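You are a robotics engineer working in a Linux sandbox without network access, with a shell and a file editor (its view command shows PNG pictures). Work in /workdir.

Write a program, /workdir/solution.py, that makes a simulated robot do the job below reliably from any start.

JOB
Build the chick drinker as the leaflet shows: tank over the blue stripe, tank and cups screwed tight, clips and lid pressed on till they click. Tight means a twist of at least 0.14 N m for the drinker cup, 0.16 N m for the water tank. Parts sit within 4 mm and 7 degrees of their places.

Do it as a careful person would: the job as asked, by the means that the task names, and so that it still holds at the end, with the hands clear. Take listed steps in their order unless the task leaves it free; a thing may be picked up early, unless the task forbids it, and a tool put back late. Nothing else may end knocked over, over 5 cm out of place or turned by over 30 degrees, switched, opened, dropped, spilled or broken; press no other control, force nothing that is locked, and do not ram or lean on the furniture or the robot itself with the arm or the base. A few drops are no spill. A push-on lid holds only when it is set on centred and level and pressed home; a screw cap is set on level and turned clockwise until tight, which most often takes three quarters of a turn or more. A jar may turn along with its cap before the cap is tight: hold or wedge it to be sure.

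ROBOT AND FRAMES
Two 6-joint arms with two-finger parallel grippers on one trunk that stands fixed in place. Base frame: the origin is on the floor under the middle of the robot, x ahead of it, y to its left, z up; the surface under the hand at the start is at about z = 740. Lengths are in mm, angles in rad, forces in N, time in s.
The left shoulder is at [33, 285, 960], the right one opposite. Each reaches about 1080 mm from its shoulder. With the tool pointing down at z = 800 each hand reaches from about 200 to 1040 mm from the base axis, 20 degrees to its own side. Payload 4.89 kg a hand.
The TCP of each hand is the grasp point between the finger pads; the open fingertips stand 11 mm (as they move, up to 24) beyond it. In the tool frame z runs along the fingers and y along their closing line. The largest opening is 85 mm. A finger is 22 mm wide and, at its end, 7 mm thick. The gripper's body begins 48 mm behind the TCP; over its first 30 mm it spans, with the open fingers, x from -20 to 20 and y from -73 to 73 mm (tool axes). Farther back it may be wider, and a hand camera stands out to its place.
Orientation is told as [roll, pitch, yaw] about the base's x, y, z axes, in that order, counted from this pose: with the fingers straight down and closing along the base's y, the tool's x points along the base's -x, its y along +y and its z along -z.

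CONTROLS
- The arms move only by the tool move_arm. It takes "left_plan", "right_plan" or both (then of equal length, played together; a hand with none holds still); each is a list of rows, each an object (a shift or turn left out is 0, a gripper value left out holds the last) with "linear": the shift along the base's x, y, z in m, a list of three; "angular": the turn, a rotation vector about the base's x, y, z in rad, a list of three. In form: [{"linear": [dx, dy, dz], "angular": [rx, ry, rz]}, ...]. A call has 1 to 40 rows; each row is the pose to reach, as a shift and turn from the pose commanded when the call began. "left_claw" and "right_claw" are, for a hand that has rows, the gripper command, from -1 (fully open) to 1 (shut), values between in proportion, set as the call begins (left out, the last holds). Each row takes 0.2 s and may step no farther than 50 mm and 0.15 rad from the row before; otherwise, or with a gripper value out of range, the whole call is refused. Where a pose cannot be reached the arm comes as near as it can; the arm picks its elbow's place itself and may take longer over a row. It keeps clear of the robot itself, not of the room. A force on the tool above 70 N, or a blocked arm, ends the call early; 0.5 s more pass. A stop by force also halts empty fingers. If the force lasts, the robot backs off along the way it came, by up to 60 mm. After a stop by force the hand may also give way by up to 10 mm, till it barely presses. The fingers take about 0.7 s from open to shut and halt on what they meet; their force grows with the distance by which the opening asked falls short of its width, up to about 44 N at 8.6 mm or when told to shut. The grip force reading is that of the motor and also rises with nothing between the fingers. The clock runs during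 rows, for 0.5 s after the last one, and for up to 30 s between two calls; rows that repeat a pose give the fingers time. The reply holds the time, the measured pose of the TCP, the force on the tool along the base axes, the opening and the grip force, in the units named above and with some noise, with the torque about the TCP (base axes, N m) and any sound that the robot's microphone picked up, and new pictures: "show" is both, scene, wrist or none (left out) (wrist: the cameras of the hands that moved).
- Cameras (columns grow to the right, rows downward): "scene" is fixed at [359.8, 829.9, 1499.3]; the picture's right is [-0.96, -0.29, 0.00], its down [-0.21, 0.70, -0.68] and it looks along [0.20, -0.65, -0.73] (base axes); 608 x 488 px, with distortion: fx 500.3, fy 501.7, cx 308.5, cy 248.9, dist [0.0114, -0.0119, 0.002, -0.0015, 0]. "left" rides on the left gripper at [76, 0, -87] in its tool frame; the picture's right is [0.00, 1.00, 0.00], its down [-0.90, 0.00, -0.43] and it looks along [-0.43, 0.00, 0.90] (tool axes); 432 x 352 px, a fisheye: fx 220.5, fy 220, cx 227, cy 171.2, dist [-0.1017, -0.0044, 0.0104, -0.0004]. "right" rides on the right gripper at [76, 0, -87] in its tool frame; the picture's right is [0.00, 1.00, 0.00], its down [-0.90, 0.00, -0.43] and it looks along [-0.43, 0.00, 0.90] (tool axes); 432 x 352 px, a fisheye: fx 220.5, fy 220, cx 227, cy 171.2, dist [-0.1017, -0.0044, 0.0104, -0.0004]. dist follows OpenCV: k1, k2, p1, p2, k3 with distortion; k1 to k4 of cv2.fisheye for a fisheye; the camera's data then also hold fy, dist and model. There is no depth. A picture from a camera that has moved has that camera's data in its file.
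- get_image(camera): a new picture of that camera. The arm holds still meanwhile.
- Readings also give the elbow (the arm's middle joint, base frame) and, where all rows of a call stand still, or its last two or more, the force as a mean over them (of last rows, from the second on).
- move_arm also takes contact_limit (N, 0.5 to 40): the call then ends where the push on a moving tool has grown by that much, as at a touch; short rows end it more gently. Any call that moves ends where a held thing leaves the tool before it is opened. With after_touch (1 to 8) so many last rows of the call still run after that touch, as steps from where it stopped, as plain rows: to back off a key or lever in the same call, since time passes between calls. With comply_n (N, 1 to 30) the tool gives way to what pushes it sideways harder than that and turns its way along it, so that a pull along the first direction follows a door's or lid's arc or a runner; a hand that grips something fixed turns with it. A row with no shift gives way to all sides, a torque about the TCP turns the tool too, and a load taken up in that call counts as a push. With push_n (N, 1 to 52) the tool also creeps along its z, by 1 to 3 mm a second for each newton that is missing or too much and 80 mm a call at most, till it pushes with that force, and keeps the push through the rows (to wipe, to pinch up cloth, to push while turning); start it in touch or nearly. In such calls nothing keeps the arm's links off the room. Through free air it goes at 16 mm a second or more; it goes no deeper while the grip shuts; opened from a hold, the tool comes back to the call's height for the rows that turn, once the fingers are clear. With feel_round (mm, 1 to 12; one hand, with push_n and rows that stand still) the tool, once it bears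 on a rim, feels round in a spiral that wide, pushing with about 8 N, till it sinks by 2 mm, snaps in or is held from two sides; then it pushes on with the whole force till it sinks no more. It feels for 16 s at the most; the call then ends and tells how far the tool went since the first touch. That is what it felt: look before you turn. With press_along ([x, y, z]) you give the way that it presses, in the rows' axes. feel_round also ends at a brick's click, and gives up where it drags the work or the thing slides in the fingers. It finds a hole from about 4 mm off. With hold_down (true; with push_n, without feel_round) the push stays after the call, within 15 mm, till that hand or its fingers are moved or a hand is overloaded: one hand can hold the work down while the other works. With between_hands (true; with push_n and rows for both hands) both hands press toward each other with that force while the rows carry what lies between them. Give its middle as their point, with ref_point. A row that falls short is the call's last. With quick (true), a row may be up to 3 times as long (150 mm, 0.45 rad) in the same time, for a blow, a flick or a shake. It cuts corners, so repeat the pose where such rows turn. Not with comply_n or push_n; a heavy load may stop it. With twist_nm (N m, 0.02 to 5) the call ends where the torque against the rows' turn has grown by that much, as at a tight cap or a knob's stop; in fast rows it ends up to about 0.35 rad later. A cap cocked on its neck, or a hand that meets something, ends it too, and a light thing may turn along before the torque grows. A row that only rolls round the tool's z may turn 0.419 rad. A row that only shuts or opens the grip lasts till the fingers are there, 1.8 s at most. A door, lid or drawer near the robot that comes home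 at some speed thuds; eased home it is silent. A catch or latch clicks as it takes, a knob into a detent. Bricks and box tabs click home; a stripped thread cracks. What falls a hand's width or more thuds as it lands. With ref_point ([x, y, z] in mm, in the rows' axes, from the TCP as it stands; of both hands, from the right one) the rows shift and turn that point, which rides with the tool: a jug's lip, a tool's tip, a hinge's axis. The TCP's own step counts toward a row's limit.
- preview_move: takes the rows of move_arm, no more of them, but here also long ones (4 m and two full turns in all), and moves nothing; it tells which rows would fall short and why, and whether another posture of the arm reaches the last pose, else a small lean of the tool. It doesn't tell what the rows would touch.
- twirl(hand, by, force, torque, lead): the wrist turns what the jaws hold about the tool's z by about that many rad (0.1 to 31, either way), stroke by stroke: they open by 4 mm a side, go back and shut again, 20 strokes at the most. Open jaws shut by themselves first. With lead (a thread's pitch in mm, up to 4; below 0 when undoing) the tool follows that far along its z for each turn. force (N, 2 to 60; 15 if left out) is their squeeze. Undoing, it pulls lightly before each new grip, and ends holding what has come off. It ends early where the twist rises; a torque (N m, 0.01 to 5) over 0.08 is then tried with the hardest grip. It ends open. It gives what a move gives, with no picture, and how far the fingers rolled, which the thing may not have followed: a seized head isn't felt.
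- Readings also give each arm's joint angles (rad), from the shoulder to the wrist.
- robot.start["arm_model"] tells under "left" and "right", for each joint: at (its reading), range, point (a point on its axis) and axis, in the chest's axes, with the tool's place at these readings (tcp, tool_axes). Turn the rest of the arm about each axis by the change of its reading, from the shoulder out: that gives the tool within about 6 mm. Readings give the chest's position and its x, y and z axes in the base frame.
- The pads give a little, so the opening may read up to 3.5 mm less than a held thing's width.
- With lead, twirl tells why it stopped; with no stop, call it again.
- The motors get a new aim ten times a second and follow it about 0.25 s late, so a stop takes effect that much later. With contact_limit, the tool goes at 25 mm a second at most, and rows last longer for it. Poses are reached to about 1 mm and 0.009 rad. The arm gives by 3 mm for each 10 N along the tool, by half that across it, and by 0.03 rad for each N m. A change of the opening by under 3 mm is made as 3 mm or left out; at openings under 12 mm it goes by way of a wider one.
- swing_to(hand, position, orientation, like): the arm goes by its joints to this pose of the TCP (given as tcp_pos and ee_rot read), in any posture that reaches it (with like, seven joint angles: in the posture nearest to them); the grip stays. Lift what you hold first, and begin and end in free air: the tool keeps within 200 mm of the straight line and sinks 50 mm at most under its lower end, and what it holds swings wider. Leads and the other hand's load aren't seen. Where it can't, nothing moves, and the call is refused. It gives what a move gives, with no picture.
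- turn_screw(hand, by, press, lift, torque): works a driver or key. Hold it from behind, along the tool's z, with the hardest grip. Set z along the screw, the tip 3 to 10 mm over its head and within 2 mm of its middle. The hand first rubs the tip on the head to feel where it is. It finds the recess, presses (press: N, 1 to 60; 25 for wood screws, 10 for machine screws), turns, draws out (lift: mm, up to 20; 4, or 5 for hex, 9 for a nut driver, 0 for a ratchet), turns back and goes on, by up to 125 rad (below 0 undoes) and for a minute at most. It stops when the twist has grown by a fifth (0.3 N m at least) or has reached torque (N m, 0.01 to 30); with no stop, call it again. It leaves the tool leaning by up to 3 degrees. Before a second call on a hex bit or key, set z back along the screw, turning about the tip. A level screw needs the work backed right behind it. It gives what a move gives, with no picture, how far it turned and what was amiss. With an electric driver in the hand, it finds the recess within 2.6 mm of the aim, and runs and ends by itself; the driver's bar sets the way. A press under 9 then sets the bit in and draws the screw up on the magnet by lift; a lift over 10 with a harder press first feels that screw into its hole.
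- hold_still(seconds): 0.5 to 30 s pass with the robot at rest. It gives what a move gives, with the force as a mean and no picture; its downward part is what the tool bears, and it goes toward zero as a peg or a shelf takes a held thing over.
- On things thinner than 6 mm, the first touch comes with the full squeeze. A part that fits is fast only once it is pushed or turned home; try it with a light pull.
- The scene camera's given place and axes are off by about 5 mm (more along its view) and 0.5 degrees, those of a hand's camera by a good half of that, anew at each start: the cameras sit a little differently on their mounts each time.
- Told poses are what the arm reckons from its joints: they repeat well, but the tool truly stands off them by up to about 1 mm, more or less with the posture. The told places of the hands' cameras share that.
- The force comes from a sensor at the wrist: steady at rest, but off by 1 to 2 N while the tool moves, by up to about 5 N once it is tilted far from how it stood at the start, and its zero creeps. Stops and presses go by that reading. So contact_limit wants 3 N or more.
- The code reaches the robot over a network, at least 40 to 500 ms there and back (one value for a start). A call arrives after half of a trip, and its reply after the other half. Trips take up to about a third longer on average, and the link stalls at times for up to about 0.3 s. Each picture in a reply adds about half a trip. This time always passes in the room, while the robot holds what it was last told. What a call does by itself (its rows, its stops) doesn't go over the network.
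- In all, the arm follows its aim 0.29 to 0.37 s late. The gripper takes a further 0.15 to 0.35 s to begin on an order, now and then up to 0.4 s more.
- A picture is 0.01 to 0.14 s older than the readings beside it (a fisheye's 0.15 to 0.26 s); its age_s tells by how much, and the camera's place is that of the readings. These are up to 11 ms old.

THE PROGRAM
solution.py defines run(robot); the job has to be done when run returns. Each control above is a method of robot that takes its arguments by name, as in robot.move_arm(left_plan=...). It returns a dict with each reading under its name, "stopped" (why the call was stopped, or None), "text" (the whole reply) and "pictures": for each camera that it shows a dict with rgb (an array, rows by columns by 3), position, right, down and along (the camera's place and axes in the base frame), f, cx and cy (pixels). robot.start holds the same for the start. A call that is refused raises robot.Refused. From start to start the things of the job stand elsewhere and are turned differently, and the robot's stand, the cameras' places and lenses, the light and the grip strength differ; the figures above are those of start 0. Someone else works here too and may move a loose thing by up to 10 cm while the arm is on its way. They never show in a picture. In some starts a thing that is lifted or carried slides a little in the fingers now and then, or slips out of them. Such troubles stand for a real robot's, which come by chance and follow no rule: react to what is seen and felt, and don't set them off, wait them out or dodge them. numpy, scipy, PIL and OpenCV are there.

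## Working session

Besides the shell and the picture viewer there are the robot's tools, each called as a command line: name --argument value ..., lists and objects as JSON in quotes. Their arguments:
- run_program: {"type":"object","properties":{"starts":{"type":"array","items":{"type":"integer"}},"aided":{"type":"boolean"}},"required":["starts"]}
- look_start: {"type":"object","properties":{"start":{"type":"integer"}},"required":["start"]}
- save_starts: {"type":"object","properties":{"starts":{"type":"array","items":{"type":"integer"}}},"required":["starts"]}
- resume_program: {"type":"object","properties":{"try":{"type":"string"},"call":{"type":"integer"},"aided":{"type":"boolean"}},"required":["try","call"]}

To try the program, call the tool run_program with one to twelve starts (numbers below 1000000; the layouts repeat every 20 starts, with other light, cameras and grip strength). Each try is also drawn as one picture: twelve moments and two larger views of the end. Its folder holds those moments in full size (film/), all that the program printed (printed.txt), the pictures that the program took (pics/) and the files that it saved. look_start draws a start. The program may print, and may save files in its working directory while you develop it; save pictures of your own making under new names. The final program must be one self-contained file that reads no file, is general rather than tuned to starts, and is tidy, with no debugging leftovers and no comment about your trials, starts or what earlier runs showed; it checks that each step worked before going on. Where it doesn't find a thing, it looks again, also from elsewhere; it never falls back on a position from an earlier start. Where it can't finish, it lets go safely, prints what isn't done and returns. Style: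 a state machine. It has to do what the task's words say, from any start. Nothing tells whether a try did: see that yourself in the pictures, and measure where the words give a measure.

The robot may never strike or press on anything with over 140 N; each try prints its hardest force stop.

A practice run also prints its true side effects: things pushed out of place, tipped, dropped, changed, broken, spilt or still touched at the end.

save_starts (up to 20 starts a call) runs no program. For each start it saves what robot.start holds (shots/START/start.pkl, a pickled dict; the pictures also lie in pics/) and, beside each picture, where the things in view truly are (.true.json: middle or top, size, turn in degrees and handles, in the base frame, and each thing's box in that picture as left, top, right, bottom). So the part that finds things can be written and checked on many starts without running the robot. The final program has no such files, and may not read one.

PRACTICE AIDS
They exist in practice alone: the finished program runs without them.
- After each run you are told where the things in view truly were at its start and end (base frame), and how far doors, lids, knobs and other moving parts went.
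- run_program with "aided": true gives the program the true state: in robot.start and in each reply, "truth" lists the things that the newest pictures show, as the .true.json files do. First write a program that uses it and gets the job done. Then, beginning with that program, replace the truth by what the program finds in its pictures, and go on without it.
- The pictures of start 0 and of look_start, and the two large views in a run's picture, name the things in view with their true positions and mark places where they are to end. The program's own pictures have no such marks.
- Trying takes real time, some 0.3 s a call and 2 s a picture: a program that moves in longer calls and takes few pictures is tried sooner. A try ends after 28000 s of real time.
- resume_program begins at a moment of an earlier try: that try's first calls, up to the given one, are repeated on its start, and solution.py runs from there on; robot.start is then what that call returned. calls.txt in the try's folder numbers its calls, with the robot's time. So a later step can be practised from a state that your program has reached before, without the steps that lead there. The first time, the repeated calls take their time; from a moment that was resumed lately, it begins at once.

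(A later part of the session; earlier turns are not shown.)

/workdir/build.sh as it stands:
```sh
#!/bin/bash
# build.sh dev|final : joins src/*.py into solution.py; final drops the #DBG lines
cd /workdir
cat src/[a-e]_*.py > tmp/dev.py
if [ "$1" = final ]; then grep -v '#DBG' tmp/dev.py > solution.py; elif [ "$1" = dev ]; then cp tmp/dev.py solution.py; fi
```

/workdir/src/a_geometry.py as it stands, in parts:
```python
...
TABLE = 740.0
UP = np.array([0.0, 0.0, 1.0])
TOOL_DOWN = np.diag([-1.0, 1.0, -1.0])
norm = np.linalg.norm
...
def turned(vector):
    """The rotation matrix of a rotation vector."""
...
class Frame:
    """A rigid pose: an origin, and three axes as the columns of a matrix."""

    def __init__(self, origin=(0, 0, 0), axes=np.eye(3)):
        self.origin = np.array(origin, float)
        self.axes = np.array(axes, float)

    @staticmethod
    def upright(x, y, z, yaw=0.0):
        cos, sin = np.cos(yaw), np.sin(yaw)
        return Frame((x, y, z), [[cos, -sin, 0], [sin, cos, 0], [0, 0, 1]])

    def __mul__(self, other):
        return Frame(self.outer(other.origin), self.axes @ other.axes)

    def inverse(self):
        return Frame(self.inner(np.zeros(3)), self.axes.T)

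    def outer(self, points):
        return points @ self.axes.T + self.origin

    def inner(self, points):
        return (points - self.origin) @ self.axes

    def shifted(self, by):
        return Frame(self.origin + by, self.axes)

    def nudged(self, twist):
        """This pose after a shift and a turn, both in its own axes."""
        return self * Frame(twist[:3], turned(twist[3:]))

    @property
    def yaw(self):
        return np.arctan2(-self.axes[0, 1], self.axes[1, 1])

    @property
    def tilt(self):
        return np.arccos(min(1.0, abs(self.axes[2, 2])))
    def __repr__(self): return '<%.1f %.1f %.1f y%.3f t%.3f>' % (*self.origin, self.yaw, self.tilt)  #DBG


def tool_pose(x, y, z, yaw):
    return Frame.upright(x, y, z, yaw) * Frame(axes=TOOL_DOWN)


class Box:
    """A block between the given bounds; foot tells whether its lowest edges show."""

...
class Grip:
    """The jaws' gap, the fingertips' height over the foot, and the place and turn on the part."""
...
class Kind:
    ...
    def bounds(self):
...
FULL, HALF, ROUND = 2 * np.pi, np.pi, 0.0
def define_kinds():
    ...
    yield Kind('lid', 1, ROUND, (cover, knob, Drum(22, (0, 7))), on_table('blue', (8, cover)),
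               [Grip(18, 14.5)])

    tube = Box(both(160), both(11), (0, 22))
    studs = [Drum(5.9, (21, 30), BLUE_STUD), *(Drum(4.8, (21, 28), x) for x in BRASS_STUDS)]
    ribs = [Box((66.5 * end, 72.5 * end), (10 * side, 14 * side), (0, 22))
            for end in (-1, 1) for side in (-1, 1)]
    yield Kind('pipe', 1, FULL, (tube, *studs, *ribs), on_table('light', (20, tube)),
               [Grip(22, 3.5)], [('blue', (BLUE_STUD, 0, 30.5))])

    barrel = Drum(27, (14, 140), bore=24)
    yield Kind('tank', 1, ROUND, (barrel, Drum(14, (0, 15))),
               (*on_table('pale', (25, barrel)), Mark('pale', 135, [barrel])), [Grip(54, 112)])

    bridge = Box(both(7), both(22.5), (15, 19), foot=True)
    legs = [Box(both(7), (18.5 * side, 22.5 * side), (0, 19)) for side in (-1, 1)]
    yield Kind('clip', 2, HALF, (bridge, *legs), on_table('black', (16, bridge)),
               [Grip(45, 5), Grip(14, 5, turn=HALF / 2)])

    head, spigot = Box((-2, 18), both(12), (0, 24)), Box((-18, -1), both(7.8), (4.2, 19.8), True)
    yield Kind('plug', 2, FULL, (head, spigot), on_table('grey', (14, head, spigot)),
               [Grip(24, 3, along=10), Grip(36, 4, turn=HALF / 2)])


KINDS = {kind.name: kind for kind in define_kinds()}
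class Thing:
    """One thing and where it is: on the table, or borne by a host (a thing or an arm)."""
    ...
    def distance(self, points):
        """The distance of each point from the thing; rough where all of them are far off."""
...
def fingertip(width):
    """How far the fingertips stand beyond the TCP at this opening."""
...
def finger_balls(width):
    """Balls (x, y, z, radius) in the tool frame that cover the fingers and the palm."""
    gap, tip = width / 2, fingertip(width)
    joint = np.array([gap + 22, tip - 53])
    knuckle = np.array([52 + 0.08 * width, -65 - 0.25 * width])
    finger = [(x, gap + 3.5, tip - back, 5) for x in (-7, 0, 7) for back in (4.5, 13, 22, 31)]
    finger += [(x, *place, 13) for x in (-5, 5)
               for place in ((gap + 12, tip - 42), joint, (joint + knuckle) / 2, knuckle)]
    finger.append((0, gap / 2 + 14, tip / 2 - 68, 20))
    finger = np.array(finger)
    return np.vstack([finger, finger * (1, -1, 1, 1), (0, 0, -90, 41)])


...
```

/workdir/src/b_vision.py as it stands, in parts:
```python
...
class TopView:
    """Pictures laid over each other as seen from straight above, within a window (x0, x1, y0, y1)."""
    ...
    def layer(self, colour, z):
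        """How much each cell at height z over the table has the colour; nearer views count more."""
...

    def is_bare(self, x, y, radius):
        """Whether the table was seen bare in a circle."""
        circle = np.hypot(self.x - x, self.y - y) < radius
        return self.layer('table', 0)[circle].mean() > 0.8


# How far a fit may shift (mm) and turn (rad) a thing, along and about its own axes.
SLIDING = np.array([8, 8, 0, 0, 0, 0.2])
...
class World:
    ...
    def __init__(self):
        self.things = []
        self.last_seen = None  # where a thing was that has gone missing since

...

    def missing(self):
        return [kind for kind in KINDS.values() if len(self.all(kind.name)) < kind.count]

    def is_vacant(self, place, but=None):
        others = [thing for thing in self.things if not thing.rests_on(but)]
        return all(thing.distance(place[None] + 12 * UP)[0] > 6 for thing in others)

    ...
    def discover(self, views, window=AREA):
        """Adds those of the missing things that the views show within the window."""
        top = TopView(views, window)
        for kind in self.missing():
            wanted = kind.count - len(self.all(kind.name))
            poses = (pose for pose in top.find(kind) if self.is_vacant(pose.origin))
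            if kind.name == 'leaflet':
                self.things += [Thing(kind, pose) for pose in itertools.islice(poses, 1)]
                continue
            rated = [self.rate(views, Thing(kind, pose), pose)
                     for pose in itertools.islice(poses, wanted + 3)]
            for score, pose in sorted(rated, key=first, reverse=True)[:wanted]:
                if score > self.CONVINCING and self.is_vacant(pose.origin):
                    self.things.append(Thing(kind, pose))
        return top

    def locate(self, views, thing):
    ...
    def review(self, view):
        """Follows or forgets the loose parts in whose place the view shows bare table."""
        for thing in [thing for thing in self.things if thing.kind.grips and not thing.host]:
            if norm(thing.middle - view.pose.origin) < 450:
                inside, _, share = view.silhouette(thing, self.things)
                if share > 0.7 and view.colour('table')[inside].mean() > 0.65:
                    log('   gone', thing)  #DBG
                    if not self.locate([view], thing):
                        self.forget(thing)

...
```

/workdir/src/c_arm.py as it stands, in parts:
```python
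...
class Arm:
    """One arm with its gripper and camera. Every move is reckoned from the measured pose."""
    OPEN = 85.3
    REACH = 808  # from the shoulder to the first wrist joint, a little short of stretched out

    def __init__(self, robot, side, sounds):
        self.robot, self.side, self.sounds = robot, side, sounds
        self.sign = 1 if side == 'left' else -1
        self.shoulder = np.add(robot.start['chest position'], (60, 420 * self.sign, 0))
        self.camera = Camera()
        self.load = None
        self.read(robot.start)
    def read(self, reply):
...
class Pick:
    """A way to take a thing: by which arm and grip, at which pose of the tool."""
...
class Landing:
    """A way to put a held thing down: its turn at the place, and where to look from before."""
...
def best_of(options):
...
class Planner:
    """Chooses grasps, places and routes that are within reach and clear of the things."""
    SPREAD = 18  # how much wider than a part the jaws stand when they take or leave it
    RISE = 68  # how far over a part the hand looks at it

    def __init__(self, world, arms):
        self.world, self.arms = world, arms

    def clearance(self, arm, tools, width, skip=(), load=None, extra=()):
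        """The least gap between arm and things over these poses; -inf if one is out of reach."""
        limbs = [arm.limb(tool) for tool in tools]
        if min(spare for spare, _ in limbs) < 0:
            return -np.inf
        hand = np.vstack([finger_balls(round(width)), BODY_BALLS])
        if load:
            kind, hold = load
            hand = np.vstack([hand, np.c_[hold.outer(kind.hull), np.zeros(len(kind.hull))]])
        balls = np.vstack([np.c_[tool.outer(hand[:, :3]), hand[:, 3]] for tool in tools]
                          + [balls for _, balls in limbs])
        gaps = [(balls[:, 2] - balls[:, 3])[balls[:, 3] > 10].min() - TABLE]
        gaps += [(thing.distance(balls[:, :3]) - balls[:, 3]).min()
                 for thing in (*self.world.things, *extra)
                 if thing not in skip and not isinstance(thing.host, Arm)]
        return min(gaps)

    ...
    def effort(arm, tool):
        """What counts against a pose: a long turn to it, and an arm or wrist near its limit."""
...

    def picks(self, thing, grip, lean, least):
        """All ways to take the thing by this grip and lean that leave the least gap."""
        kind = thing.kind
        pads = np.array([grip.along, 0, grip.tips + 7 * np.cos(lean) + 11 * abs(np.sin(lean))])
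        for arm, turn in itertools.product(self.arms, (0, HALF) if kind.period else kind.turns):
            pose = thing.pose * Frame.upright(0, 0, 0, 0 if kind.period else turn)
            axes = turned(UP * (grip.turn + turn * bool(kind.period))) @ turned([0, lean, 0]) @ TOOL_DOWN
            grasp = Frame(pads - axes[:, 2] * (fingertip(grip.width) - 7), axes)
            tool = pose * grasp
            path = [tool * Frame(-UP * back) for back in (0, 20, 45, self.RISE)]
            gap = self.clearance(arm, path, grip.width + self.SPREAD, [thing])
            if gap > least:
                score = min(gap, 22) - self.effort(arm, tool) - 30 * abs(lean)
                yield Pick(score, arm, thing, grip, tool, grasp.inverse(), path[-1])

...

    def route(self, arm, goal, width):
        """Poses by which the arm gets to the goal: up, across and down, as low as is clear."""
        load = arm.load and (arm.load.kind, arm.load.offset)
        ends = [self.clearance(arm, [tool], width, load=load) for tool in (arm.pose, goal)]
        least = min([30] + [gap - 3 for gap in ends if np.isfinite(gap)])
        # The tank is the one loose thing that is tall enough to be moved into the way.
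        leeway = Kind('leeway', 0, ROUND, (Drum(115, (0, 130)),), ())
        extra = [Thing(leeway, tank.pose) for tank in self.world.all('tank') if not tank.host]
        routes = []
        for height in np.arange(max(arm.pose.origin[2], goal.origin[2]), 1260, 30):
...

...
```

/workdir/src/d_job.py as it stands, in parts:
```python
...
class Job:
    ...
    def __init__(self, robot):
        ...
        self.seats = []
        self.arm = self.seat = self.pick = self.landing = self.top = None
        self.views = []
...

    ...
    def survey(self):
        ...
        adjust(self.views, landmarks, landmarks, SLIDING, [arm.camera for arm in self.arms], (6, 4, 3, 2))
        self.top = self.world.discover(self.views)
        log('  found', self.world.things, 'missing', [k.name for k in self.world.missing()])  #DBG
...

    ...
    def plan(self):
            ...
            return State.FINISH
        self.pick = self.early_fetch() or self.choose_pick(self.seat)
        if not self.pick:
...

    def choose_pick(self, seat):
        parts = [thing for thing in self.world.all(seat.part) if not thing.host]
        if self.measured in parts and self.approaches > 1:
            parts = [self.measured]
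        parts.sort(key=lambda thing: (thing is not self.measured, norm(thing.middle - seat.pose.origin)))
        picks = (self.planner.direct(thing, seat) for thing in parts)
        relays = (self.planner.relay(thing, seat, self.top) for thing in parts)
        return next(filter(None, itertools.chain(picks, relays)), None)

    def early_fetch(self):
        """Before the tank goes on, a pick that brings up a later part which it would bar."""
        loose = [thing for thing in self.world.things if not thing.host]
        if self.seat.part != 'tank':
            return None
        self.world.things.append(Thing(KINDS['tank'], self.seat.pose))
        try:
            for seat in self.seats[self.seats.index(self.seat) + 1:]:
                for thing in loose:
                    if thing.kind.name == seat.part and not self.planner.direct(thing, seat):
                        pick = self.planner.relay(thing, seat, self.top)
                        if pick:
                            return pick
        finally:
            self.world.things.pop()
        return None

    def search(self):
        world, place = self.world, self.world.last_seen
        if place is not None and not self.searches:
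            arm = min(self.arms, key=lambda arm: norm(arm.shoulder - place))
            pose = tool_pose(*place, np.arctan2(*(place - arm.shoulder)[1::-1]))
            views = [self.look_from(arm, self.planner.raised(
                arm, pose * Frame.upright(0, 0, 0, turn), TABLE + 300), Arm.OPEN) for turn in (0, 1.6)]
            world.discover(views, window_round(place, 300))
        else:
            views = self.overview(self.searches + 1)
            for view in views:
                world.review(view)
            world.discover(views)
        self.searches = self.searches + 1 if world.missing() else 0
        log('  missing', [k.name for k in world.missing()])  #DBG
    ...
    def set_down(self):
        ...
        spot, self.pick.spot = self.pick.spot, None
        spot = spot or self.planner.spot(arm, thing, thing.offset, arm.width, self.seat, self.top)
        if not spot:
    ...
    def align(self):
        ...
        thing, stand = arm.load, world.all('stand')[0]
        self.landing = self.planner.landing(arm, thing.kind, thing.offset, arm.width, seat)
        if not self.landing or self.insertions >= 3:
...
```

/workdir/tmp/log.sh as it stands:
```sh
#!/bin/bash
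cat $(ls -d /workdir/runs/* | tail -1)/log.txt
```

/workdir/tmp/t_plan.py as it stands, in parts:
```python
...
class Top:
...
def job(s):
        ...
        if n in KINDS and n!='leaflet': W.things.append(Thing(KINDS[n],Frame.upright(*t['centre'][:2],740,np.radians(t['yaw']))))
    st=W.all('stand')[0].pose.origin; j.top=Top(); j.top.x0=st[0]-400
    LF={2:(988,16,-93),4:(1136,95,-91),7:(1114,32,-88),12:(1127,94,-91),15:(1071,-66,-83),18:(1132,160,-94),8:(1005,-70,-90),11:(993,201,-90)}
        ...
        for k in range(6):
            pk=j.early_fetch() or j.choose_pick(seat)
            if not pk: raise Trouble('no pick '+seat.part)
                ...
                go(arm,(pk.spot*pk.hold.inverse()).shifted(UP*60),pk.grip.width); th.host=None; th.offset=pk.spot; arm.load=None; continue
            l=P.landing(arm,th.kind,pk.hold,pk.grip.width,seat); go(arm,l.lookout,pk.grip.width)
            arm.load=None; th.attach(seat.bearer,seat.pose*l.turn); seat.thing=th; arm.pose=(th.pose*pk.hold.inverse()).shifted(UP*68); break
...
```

View /workdir/tmp/c.png

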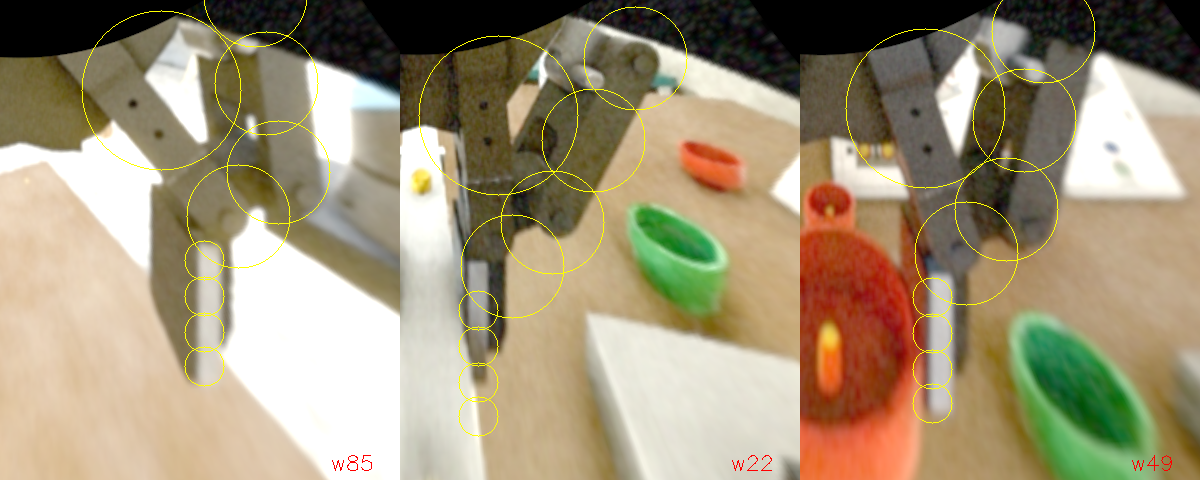

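```bash
cd /workdir && python - <<'E'
s=open('src/a_geometry.py').read()
a=s.index("    joint = np.array([gap + 22"); b=s.index("    finger = np.array(finger)")
s=s[:a]+'''    joint, knuckle = (gap + 26, tip - 47), (51 + 0.17 * width, -67 - 0.15 * width)
    finger = [(x, gap + 3.5, tip - 4.5, 5) for x in (-7, 0, 7)]
    finger += [(x, gap + 5.5, tip - back, 6.5) for x in (-6, 6) for back in (13, 22, 31)]
    links = [(gap + 8, tip - 45), (gap + 17, tip - 47), *np.linspace(joint, knuckle, 4)]
    finger += [(x, *place, 9.5) for x in (-7, 7) for place in links]
    finger.append((0, gap / 2 + 10, tip / 2 - 66, 21))
'''+s[b:]
s=s.replace("[Grip(22, 3.5)]","[Grip(22, 7)]").replace("Grip(24, 3, along=10)","Grip(24, 5, along=10)")
open('src/a_geometry.py','w').write(s)

s=open('src/c_arm.py').read()
s=s.replace("REACH = 808","REACH = 811").replace("SPREAD = 18","SPREAD = 14").replace("[balls[:, 3] > 10]","[balls[:, 3] > 8]")
a=s.index("    def picks(self"); b=s.index("    def route(self")
s=s[:a]+'''    @staticmethod
    def holds(kind, grip, lean):
        """The poses that a part can have in the tool frame, by this grip and size of lean."""
        pads = np.array([grip.along, 0, grip.tips + 7 * np.cos(lean) + 11 * np.sin(lean)])
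        for turn, pitch in itertools.product((0, HALF) if kind.period else (0,), {lean, -lean}):
            axes = turned(UP * (grip.turn + turn)) @ turned([0, pitch, 0]) @ TOOL_DOWN
            yield Frame(pads - axes[:, 2] * (fingertip(grip.width) - 7), axes).inverse()

    def picks(self, arm, thing, grip, hold, least):
        """The ways to take the thing with this hold that leave at least this gap."""
        for turn in (0,) if thing.kind.period else thing.kind.turns:
            tool = thing.pose * Frame.upright(0, 0, 0, turn) * hold.inverse()
            path = [tool * Frame(-UP * back) for back in (0, 20, 45, self.RISE)]
            gap = self.clearance(arm, path, grip.width + self.SPREAD, [thing])
            if gap > least:
                score = min(gap, 22) - self.effort(arm, tool) - 30 * tool.tilt
                yield Pick(score, arm, thing, grip, tool, hold, path[-1])

    def landing(self, arm, thing, hold, width, seat):
        """The best way to bring a part, so held, to its seat; None if there is none."""
        kind, options = thing.kind, []
        for angle in kind.turns:
            turn = Frame.upright(0, 0, 0, angle)
            place = seat.pose * turn
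            tool = place * hold.inverse()
            entry = tool.shifted(-place.axes @ seat.way * (seat.depth + 5))
            gap = self.clearance(arm, [tool, entry], width + self.SPREAD, [thing, seat.bearer])
            for rise, ahead in itertools.product((62, 42), (40, 20, 0)) if gap > 2 else ():
                above = entry.shifted(UP * (tool.origin[2] + rise - entry.origin[2]))
                lookout = above.shifted(-ahead * tool.axes[:, 0] * (1, 1, 0))
                if self.clearance(arm, [above, lookout], width, [thing], (kind, hold)) > 8:
                    across = abs(tool.axes[:, 1] @ seat.pose.axes[:, 0]) * (not kind.period)
                    score = min(gap, 22) - self.effort(arm, tool) + (rise + ahead) / 5 + 6 * across
                    options.append(Landing(score, turn, lookout))
                    break
        return best_of(options)

    def deliveries(self, thing, seat):
        """Triples of arm, hold and landing by which the part can be brought to its seat.

        A threaded part must be held upright; others lean far only where nothing else reaches.
        """
        grip, found = thing.kind.grips[0], []
        for lean in self.LEANS[:1] if seat.pitch else self.LEANS[:5]:
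            if not found or lean < 0.2:
                found += [(arm, hold, landing)
                          for arm in self.arms for hold in self.holds(thing.kind, grip, lean)
                          if (landing := self.landing(arm, thing, hold, grip.width, seat))]
        return found

    def direct(self, thing, deliveries, least=4):
        """The best pick from which the same arm can bring the thing to its seat."""
        options = []
        for arm, hold, landing in sorted(deliveries, key=lambda delivery: delivery[1].tilt):
            if options and hold.tilt > options[0].hold.tilt + 0.01:
                break
            for pick in self.picks(arm, thing, thing.kind.grips[0], hold, least):
                pick.score += landing.score / 2
                options.append(pick)
        return best_of(options)

    def relay(self, thing, deliveries):
        """The best pick of any sort, with a spot from which the thing can go on to its seat."""
        options = []
        for lean in self.LEANS if deliveries else ():
            options += [pick for arm in self.arms for grip in thing.kind.grips
                        for hold in self.holds(thing.kind, grip, lean)
                        for pick in self.picks(arm, thing, grip, hold, 1)]
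            if options and best_of(options).score > 10 - 30 * lean:
                break
        for arm in self.arms if options else ():
            options = [pick for pick in options if pick.arm is not arm
                       or pick is best_of([pick for pick in options if pick.arm is arm])]
        for pick in sorted(options, key=lambda pick: -pick.score):
            pick.spot = self.spot(pick.arm, thing, pick.hold, pick.grip.width, deliveries)
            if pick.spot:
                return pick
        return None

    def spot(self, arm, thing, hold, width, deliveries):
        """A free place on the table for the held thing, from which it can go on to its seat."""
        kind, state = thing.kind, (thing.host, thing.offset)
        grid = itertools.product(range(380, 900, 30), range(-360, 620, 30), [TABLE])
        places = np.array(list(grid))
        others = [other for other in self.world.things if other is not thing]
        gaps = np.min([other.distance(places + 10 * UP) for other in others], 0)
        places = places[gaps > 40 + min(kind.radius, 30) + 0.45 * kind.bounds.high[2]]
        upright = [delivery for delivery in deliveries if delivery[1].tilt < 0.01] or deliveries
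        takers = {arm} if not upright else {taker for taker, _, _ in upright}
        reach = [np.min([norm((places - each.shoulder)[:, :2], axis=1) for each in arms], 0)
                 for arms in ([arm], takers)]
        cost = norm(places - thing.pose.origin, axis=1) + 4 * np.maximum(np.max(reach, 0) - 780, 0)
        for place in places[np.argsort(cost)[:150]]:
            if not self.world.is_bare(place, kind.radius + 30):
                continue
            poses = [Frame.upright(*place, yaw) for yaw in np.arange(0, FULL, FULL / 12)]
            for pose in sorted(poses, key=lambda pose: self.effort(arm, pose * hold.inverse())):
                path = [(pose * hold.inverse()).shifted(UP * rise) for rise in (0, 30, self.RISE)]
                if self.clearance(arm, path, width + self.SPREAD, [thing], (kind, hold)) < 20:
                    continue
                thing.host, thing.offset = None, pose
                onward = not upright or self.direct(thing, upright, 15)
                thing.host, thing.offset = state
                if onward:
                    return pose
                if not kind.period:
                    break
        return None

'''+s[b:]
s=s.replace("    RISE = 68  # how far over a part the hand looks at it\n","    RISE = 68  # how far over a part the hand looks at it\n    LEANS = (0.0, 0.12, 0.25, 0.38, 0.5, 0.62, 0.74)\n")
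open('src/c_arm.py','w').write(s)

s=open('src/b_vision.py').read()
a=s.index("    def is_bare"); b=s.index("# How far a fit may")
s=s[:a].rstrip()+"\n\n\n"+s[b:]
s=s.replace("        return top\n","")
s=s.replace("        top = TopView(views, window)\n        for kind in self.missing():","        top = TopView(views, window)\n        if window == self.AREA:\n            self.table = top\n        for kind in self.missing():")
s=s.replace("        self.last_seen = None","        self.table = None  # the latest top view of the whole area\n        self.last_seen = None")
s=s.replace("    def is_vacant(self",'''    def is_bare(self, place, radius):
        """Whether bare table was seen in a circle."""
        circle = np.hypot(self.table.x - place[0], self.table.y - place[1]) < radius
        return self.table.layer('table', 0)[circle].mean() > 0.85

    def is_vacant(self''')
s=s.replace("    def missing(self):",'''    def loose(self, name=None):
        """The parts that still stand on the table."""
        return [thing for thing in self.things
                if thing.kind.grips and not thing.host and name in (None, thing.kind.name)]

    def missing(self):''')
s=s.replace("for thing in [thing for thing in self.things if thing.kind.grips and not thing.host]:","for thing in self.loose():")
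open('src/b_vision.py','w').write(s)

s=open('src/d_job.py').read()
a=s.index("    def choose_pick"); b=s.index("    def search(self")
s=s[:a]+'''    def choose_pick(self, seat):
        """A pick for this seat: straight there if possible, else by way of the table."""
        planner, parts = self.planner, self.world.loose(seat.part)
        if self.measured in parts and self.approaches > 1:
            parts = [self.measured]
        parts.sort(key=lambda part: (part is not self.measured, norm(part.middle - seat.pose.origin)))
        deliveries = planner.deliveries(parts[0], seat) if parts else []
        picks = (way(part, deliveries) for way in (planner.direct, planner.relay) for part in parts)
        return next(filter(None, picks), None)

    def relay_later_part(self, part):
        seat = next(seat for seat in self.seats if not seat.thing and seat.part == part.kind.name)
        return self.planner.relay(part, self.planner.deliveries(part, seat))

    def clear_way(self):
        """A pick that takes away a later part which bars the present step."""
        things = self.world.things
        places = np.array([self.seat.pose.origin, *(part.middle for part in self.world.loose(self.seat.part))])
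        for part in sorted(self.world.loose(), key=lambda part: part.distance(places).min()):
            if part.kind.name != self.seat.part and part.distance(places).min() < 170:
                things.remove(part)
                barred = self.choose_pick(self.seat)
                things.append(part)
                if barred and (pick := self.relay_later_part(part)):
                    return pick
        return None

    def early_fetch(self):
        """Before the tank goes on, a pick that brings up a later part which it would bar."""
        if self.seat.part != 'tank':
            return None
        things, pick = self.world.things, None
        for seat in self.seats[self.seats.index(self.seat) + 1:]:
            for part in self.world.loose(seat.part):
                deliveries = self.planner.deliveries(part, seat)
                things.append(Thing(KINDS['tank'], self.seat.pose))
                if not pick and not self.planner.direct(part, deliveries):
                    pick = self.planner.relay(part, deliveries)
                things.pop()
        return pick

'''+s[b:]
s=s.replace("self.pick = self.early_fetch() or self.choose_pick(self.seat)","self.pick = self.early_fetch() or self.choose_pick(self.seat) or self.clear_way()")
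s=s.replace("self.top = self.world.discover","self.world.discover").replace(" = self.landing = self.top = None"," = self.landing = None")
s=s.replace("self.planner.spot(arm, thing, thing.offset, arm.width, self.seat, self.top)","self.planner.spot(arm, thing, thing.offset, arm.width, [])")
s=s.replace("self.planner.landing(arm, thing.kind,","self.planner.landing(arm, thing,")
open('src/d_job.py','w').write(s)
s=open('tmp/t_plan.py').read()
s=s.replace("j.top=Top(); j.top.x0=st[0]-400","W.is_bare=lambda p,r: p[0]-r>st[0]-400").replace("j.choose_pick(seat)","j.choose_pick(seat) or j.clear_way()").replace("P.landing(arm,th.kind,","P.landing(arm,th,").replace("+18","+14")
open('tmp/t_plan.py','w').write(s)
E
./build.sh dev; (python tmp/t_plan.py 0 1 2 3 4 5 6 7 8 9 > tmp/o1 2>&1 &  python tmp/t_plan.py 10 11 12 13 14 15 16 17 18 19 > tmp/o2 2>&1; wait); cat tmp/o1 tmp/o2
```

```text
0 9s Lpip Lcli Lcli[11] Lplu Lplu Rcup Rcup Lcup~7 Lcup Rflo Lflo Lflo Rtan~ Ltan Lstr Llid
1 8s Lpip[5] Lcli Lcli Rtan~ Rplu Lplu Rcup Rcup Rcup~ Lcup Rflo Lflo Lflo Ltan Lstr Llid
2 7s Rpip Lcli[5] Lcli Lplu Lplu Rcup[12] Rcup Rcup Rflo Rflo Rflo Rstr~ Ltan Lstr Llid
3 5s Lpip[10] Lcli Lcli Lplu Lplu Rcup Rcup~ Lcup Rcup~ Lcup Lflo7 Lflo Rflo~ Lflo Ltan Lstr Llid
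4 5s Lpip Lcli~7 Lcli Rcli~ Lcli Lplu Lplu Lcup Rcup~ Lcup Rcup~ Lcup Lflo Lflo7 Lflo Rtan~ Ltan Lstr7 Llid
5 5s Lpip Lcli Lcli Rplu Lplu Rcup Lcup Rcup~22 Lcup Rflo[10] Lflo Lflo Ltan Lstr7 Llid
6 4s Lpip Lcli[6] Lcli Lplu29 Lplu~14 Lplu Lcup Lcup Lcup Rflo Lflo Lflo Ltan Lstr Llid7
7 6s Lpip Lcli Lcli~14[8] Lcli Lplu~7 Rplu Lplu Rcup Lcup Rcup~ Lcup Rflo Rflo7 Rflo~ Lflo Rstr~ Rtan~22 Ltan Lstr Llid
8 5s Lpip Lcli Lcli Lplu Lplu Rcup Rcup Rcup Rflo Rflo Lflo Rstr~ Rtan~ Ltan Lstr Llid
9 5s Lpip Lcli Lcli~ Lcli Rplu Lplu Rcup Lcup~14 Lcup Rcup~7 Lcup Rflo Lflo Rflo~ Lflo Rstr~ Ltan Lstr Llid7
10 7s Lpip Lcli Lcli Lplu Lplu Rcup Lcup Lcup Lflo Rflo7 Lflo7 Rtan~ Ltan Lstr7 Llid
11 8s Lpip Lcli Lcli Lplu Lplu Rcup Rcup Lcup Rflo Lflo Lflo Rstr~ Ltan Lstr Llid[8]
12 7s Lpip[11] Lcli Lcli Lplu Lplu Rcup~ Lcup Lcup~14 Lcup Rcup~ Lcup Lflo Lflo Lflo Llid~42 Rtan~ Ltan Lstr Llid
13 6s Lpip Lcli Lcli~[3] Lcli Lplu Lplu Lcup Lcup Rcup~ Lcup Lflo Lflo Lflo Rtan~14 Ltan Lstr Llid7[9]
14 4s Lpip Lcli Lcli Lplu[7] Lplu7 Lcup Lcup~7 Lcup Rcup~ Lcup Lflo7 Lflo Lflo7 Ltan Lstr Llid
15 6s Lpip Lcli Lcli~[11] Lcli Lplu Lplu Rcup Rcup Rcup~ Lcup Lflo Rflo Rflo7 Rstr~ Ltan Lstr Llid
16 6s Rpip Lcli Rcli Lplu Lplu Rcup Rcup Rcup Rflo Rflo Lflo Ltan Lstr Llid
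17 5s Lpip Lcli Lcli Lplu Lplu[5] Lcup Lcup Lcup Lflo Lflo Rflo~14 Lflo Rtan~ Ltan Lstr Llid
18 5s Lpip Lcli Lcli~14 Lcli Ltan~ Lplu7 Lplu7 Lcup Rcup~ Lcup Rcup~ Lcup Lflo Lflo Lflo Rstr~22 Ltan Lstr Llid
19 4s Lpip Lcli Lcli Lplu Lplu Rcup Lcup Rcup~ Lcup Lflo Lflo Lflo7 Ltan Lstr7 Llid
```

run_program --starts '[0]' --aided true

```text
start 0: the program ran to its end; ended at 455 s after 312 calls; force stops 0; side effects: none; picture: runs/015_start0/film.png
truly, at the start (base frame, mm): square pipe middle [605.0, 118.0, 755.0], turned -102.0 degrees; end plug middle [493.0, 536.0, 752.0], turned -156.0 degrees; end plug middle [850.0, 400.0, 752.0], turned -40.0 degrees; cup float middle [489.0, -236.0, 761.0], turned -19.0 degrees; cup float middle [456.0, -177.0, 761.0], turned 147.0 degrees; cup float middle [512.0, 47.0, 761.0], turned 167.0 degrees; tank strainer middle [774.0, -37.0, 760.0], turned -86.0 degrees; saddle clip middle [566.0, 539.0, 749.0], turned -77.0 degrees; saddle clip middle [506.0, 417.0, 749.0], turned 71.0 degrees; drinker cup middle [895.0, 20.0, 759.0], turned -5.0 degrees; drinker cup middle [896.0, -166.0, 759.0], turned 116.0 degrees; drinker cup middle [710.0, -173.0, 759.0], turned 72.0 degrees; water tank middle [773.0, -310.0, 810.0], turned 59.0 degrees; tank lid middle [741.0, 440.0, 754.0], turned 132.0 degrees; drinker stand middle [735.0, 180.0, 779.0], turned -90.0 degrees
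truly, at the end (base frame, mm): square pipe middle [453.0, 327.0, 754.0], turned -123.0 degrees; end plug middle [493.0, 536.0, 752.0], turned -156.0 degrees; end plug middle [850.0, 400.0, 752.0], turned -40.0 degrees; cup float middle [489.0, -236.0, 761.0], turned -19.0 degrees; cup float middle [456.0, -177.0, 761.0], turned 147.0 degrees; cup float middle [512.0, 47.0, 761.0], turned 167.0 degrees; tank strainer middle [774.0, -37.0, 760.0], turned -86.0 degrees; saddle clip middle [566.0, 539.0, 749.0], turned -77.0 degrees; saddle clip middle [446.0, 462.0, 749.0], turned 56.0 degrees; drinker cup middle [895.0, 20.0, 759.0], turned -5.0 degrees; drinker cup middle [896.0, -166.0, 759.0], turned 116.0 degrees; drinker cup middle [710.0, -173.0, 759.0], turned 72.0 degrees; water tank middle [773.0, -310.0, 810.0], turned 59.0 degrees; tank lid middle [741.0, 440.0, 754.0], turned 132.0 degrees; drinker stand middle [735.0, 180.0, 779.0], turned -90.0 degrees
align: the pipe has left the fingers
Not done: pipe, clip, clip, plug, plug, cup, cup, cup, float, float, float, tank, strainer, lid.
```

```bash
cd /workdir && tmp/log.sh | grep -v -E "^      rate|^    #" | cut -c1-200 | head -120
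```

```text
SURVEY None
  found [stand<733.0 179.6 740.0 y-1.568 t0.000>, leaflet<945.0 52.5 740.0 y0.020 t0.000>, cup<895.5 19.0 740.0 y-0.000 t0.000>, cup<896.7 -167.6 740.0 y-0.000 t0.000>, cup<710.4 -173.1 740.0 y-0.000 
PLAN None
CALIBRATE None
  cameras [(array([-2.99,  0.21, -1.79]), array([-0.28,  0.31,  0.15])), (array([-2.13, -2.84, -4.17]), array([-0.34, -0.04, -0.6 ]))]
PLAN None
  pick left pipe<603.0 117.3 740.0 y-1.786 t0.000> Grip(width=22, tips=7, along=0.0, turn=0.0) <603.0 117.3 770.5 y-1.786 t0.000> score 39.9 spot None
APPROACH pipe
  truth pipe<602.9 116.8 740.0 y-1.787 t0.000> off [-2.11 -1.15  0.  ] yaw -102.0 tilt 0
PLAN pipe
  pick left pipe<602.9 116.8 740.0 y-1.787 t0.000> Grip(width=22, tips=7, along=0.0, turn=0.0) <602.9 116.8 770.5 y-1.787 t0.000> score 43.1 spot None
GRASP pipe
ALIGN pipe
  held 0.62 [ 0.72 -0.69 -0.98] [ 0.   -0.03 -0.  ] 86
  stand 0.80 <733.2 179.2 740.0 y-1.569 t0.000> [ 0.12 -0.11  0.  ]
  seat <733.2 179.2 796.0 y-1.569 t0.000> [ 0.12 -0.11  0.  ]
  truth stand<733.2 179.2 740.0 y-1.569 t0.000> off [-1.84 -0.78  0.  ] yaw -90.0 tilt 0
  truth pipe<732.4 139.7 858.3 y-1.569 t0.006> off [-0.65 -1.34  0.3 ] yaw -90.0 tilt 1
INSERT pipe
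  short 22.1 aside [  0.47  -0.06 -22.1 ]
  short 22.1 aside [  0.47   0.04 -22.1 ]
ALIGN pipe
  held 0.53 [ 0.47 -0.86 -1.17] [ 0.   -0.04 -0.  ] 85
  stand 0.81 <732.9 179.5 740.0 y-1.570 t0.000> [-0.28  0.31  0.  ]
  seat <732.9 179.5 796.0 y-1.570 t0.000> [-0.28  0.31  0.  ]
  truth stand<732.9 179.5 740.0 y-1.570 t0.000> off [-2.12 -0.48  0.  ] yaw -90.0 tilt 0
  truth pipe<733.6 139.2 857.5 y-1.567 t0.005> off [-0.47 -1.84 -0.5 ] yaw -90.0 tilt 1
INSERT pipe
  short 21.9 aside [ -0.13   0.02 -21.9 ]
  short 21.9 aside [ -0.03   0.02 -21.9 ]
ALIGN pipe
  held 0.58 [ 0.79 -0.79 -1.32] [ 0.   -0.03 -0.  ] 85
  stand 0.77 <733.1 179.3 740.0 y-1.570 t0.000> [ 0.2  -0.18  0.  ]
  seat <733.1 179.3 796.0 y-1.570 t0.000> [ 0.2  -0.18  0.  ]
  truth stand<733.1 179.3 740.0 y-1.570 t0.000> off [-1.93 -0.66  0.  ] yaw -90.0 tilt 0
  truth pipe<733.4 139.4 858.1 y-1.575 t0.000> off [-0.6  -1.61  0.1 ] yaw -90.0 tilt 0
INSERT pipe
  short 22.3 aside [  0.45   0.63 -22.3 ]
  short 22.1 aside [  0.35   0.93 -22.1 ]
ALIGN pipe
SET_DOWN pipe
  held 0.72 [ 0.23 -0.47  0.01] [ 0.   -0.01  0.  ] 89
  truth pipe<530.2 270.2 800.1 y-2.092 t0.004> off [-1.81 -0.87  0.1 ] yaw -120.0 tilt 1
PLAN pipe
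  pick left pipe<530.1 270.1 740.0 y-2.092 t0.000> Grip(width=22, tips=7, along=0.0, turn=0.0) <530.1 270.1 770.5 y-2.092 t0.000> score 41.8 spot None
APPROACH pipe
  truth pipe<528.9 270.1 740.0 y-2.091 t0.000> off [-2.09 -0.87  0.  ] yaw -120.0 tilt 0
PLAN pipe
  pick left pipe<528.9 270.1 740.0 y-2.091 t0.000> Grip(width=22, tips=7, along=0.0, turn=0.0) <528.9 270.1 770.5 y-2.091 t0.000> score 41.8 spot None
GRASP pipe
ALIGN pipe
  held 0.57 [-0.94 -0.52 -4.19] [0.   0.04 0.01] 99
  stand 0.78 <733.0 179.2 740.0 y-1.570 t0.000> [-0.04 -0.09  0.  ]
  seat <733.0 179.2 796.0 y-1.570 t0.000> [-0.04 -0.09  0.  ]
  truth stand<733.0 179.2 740.0 y-1.570 t0.000> off [-1.97 -0.75  0.  ] yaw -90.0 tilt 0
  truth pipe<732.7 138.6 858.0 y-1.565 t0.002> off [-0.37 -1.41 -0.  ] yaw -90.0 tilt 0
INSERT pipe
  short 21.8 aside [  0.24  -0.43 -21.8 ]
  short 21.8 aside [  0.04  -0.13 -21.8 ]
ALIGN pipe
  held 0.52 [ 0.17 -0.7  -1.61] [ 0.   -0.04  0.  ] 84
  stand 0.73 <732.8 179.0 740.0 y-1.569 t0.000> [-0.23 -0.26  0.  ]
  seat <732.8 179.0 796.0 y-1.569 t0.000> [-0.23 -0.26  0.  ]
  truth stand<732.8 179.0 740.0 y-1.569 t0.000> off [-2.19 -1.01  0.  ] yaw -90.0 tilt 0
  truth pipe<732.9 138.8 858.6 y-1.574 t0.005> off [-0.22 -2.21 -0.4 ] yaw -90.0 tilt 0
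INSERT pipe
  short 21.8 aside [ -0.3    0.49 -21.8 ]
  short 21.8 aside [  0.1    0.39 -21.8 ]
ALIGN pipe
  held 0.65 [-0.79 -0.98 -3.98] [ 0.   -0.02  0.  ] 89
  stand 0.83 <732.9 179.6 740.0 y-1.571 t0.000> [ 0.14  0.59 -0.  ]
  seat <732.9 179.6 796.0 y-1.571 t0.000> [ 0.14  0.59 -0.  ]
  truth stand<732.9 179.6 740.0 y-1.571 t0.000> off [-2.05 -0.42  0.  ] yaw -90.0 tilt 0
  truth pipe<733.1 139.5 858.2 y-1.571 t0.004> off [-0.95 -1.45  3.2 ] yaw -90.0 tilt 0
INSERT pipe
  short 25.6 aside [ -0.09   0.55 -25.6 ]
  short 25.6 aside [ -0.09   0.55 -25.6 ]
ALIGN pipe
SET_DOWN pipe
  held 0.73 [-0.56 -0.64 -2.82] [ 0.   -0.01  0.  ] 88
  truth pipe<530.2 269.5 800.0 y-2.094 t0.003> off [-0.82 -1.47  3.  ] yaw -120.0 tilt 0
PLAN pipe
  pick left pipe<530.1 270.1 740.0 y-2.094 t0.000> Grip(width=22, tips=7, along=0.0, turn=0.0) <530.1 270.1 770.5 y-2.094 t0.000> score 41.7 spot None
APPROACH pipe
  truth pipe<529.2 270.2 740.0 y-2.093 t0.000> off [-2.75 -0.82  0.  ] yaw -120.0 tilt 0
PLAN pipe
  pick left pipe<529.2 270.2 740.0 y-2.093 t0.000> Grip(width=22, tips=7, along=0.0, turn=0.0) <529.2 270.2 770.5 y-2.093 t0.000> score 41.8 spot None
GRASP pipe
ALIGN pipe
  held 0.60 [-0.75 -0.79 -0.18] [ 0.   -0.02  0.  ] 87
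  stand 0.81 <733.1 179.4 740.0 y-1.570 t0.000> [ 0.18 -0.16  0.  ]
  seat <733.1 179.4 796.0 y-1.570 t0.000> [ 0.18 -0.16  0.  ]
  truth stand<733.1 179.4 740.0 y-1.570 t0.000> off [-1.87 -0.59  0.  ] yaw -90.0 tilt 0
  truth pipe<733.2 139.7 857.6 y-1.565 t0.008> off [-0.71 -2.28 -0.4 ] yaw -90.0 tilt 1
INSERT pipe
  short 24.7 aside [ -0.13  -0.03 -24.7 ]
  short 24.7 aside [ -0.13   0.07 -24.7 ]
ALIGN pipe
  held 0.62 [-0.72 -0.97 -3.54] [ 0.   -0.03  0.  ] 88
  stand 0.78 <733.0 179.3 740.0 y-1.571 t0.000> [-0.15 -0.09  0.  ]
  seat <733.0 179.3 796.0 y-1.571 t0.000> [-0.15 -0.09  0.  ]
  truth stand<733.0 179.3 740.0 y-1.571 t0.000> off [-2.02 -0.67  0.  ] yaw -90.0 tilt 0
  truth pipe<733.5 138.7 857.7 y-1.566 t0.005> off [-0.57 -2.2   2.7 ] yaw -90.0 tilt 1
INSERT pipe
  short 24.5 aside [ -0.24   0.42 -24.5 ]
  short 24.1 aside [ -0.34   0.42 -24.1 ]
ALIGN pipe
  held 0.47 [-0.08 -0.88 -3.67] [ 0.   -0.03  0.  ] 87
  stand 0.79 <732.8 179.2 740.0 y-1.570 t0.000> [-0.16 -0.15  0.  ]
  seat <732.8 179.2 796.0 y-1.570 t0.000> [-0.16 -0.15  0.  ]
  truth stand<732.8 179.2 740.0 y-1.570 t0.000> off [-2.18 -0.82  0.  ] yaw -90.0 tilt 0
  truth pipe<732.6 138.9 858.1 y-1.573 t0.005> off [-0.28 -2.08  3.1 ] yaw -90.0 tilt 0
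INSERT pipe
  short 24.5 aside [  0.01   0.68 -24.5 ]
  short 24.5 aside [ -0.09   0.88 -24.5 ]
ALIGN pipe
SET_DOWN pipe
  held 0.69 [-0.87 -0.61 -2.6 ] [ 0.   -0.01  0.  ] 89
  truth pipe<530.2 269.4 800.1 y-2.094 t0.003> off [-1.87 -1.55  3.1 ] yaw -120.0 tilt 0
PLAN pipe
```

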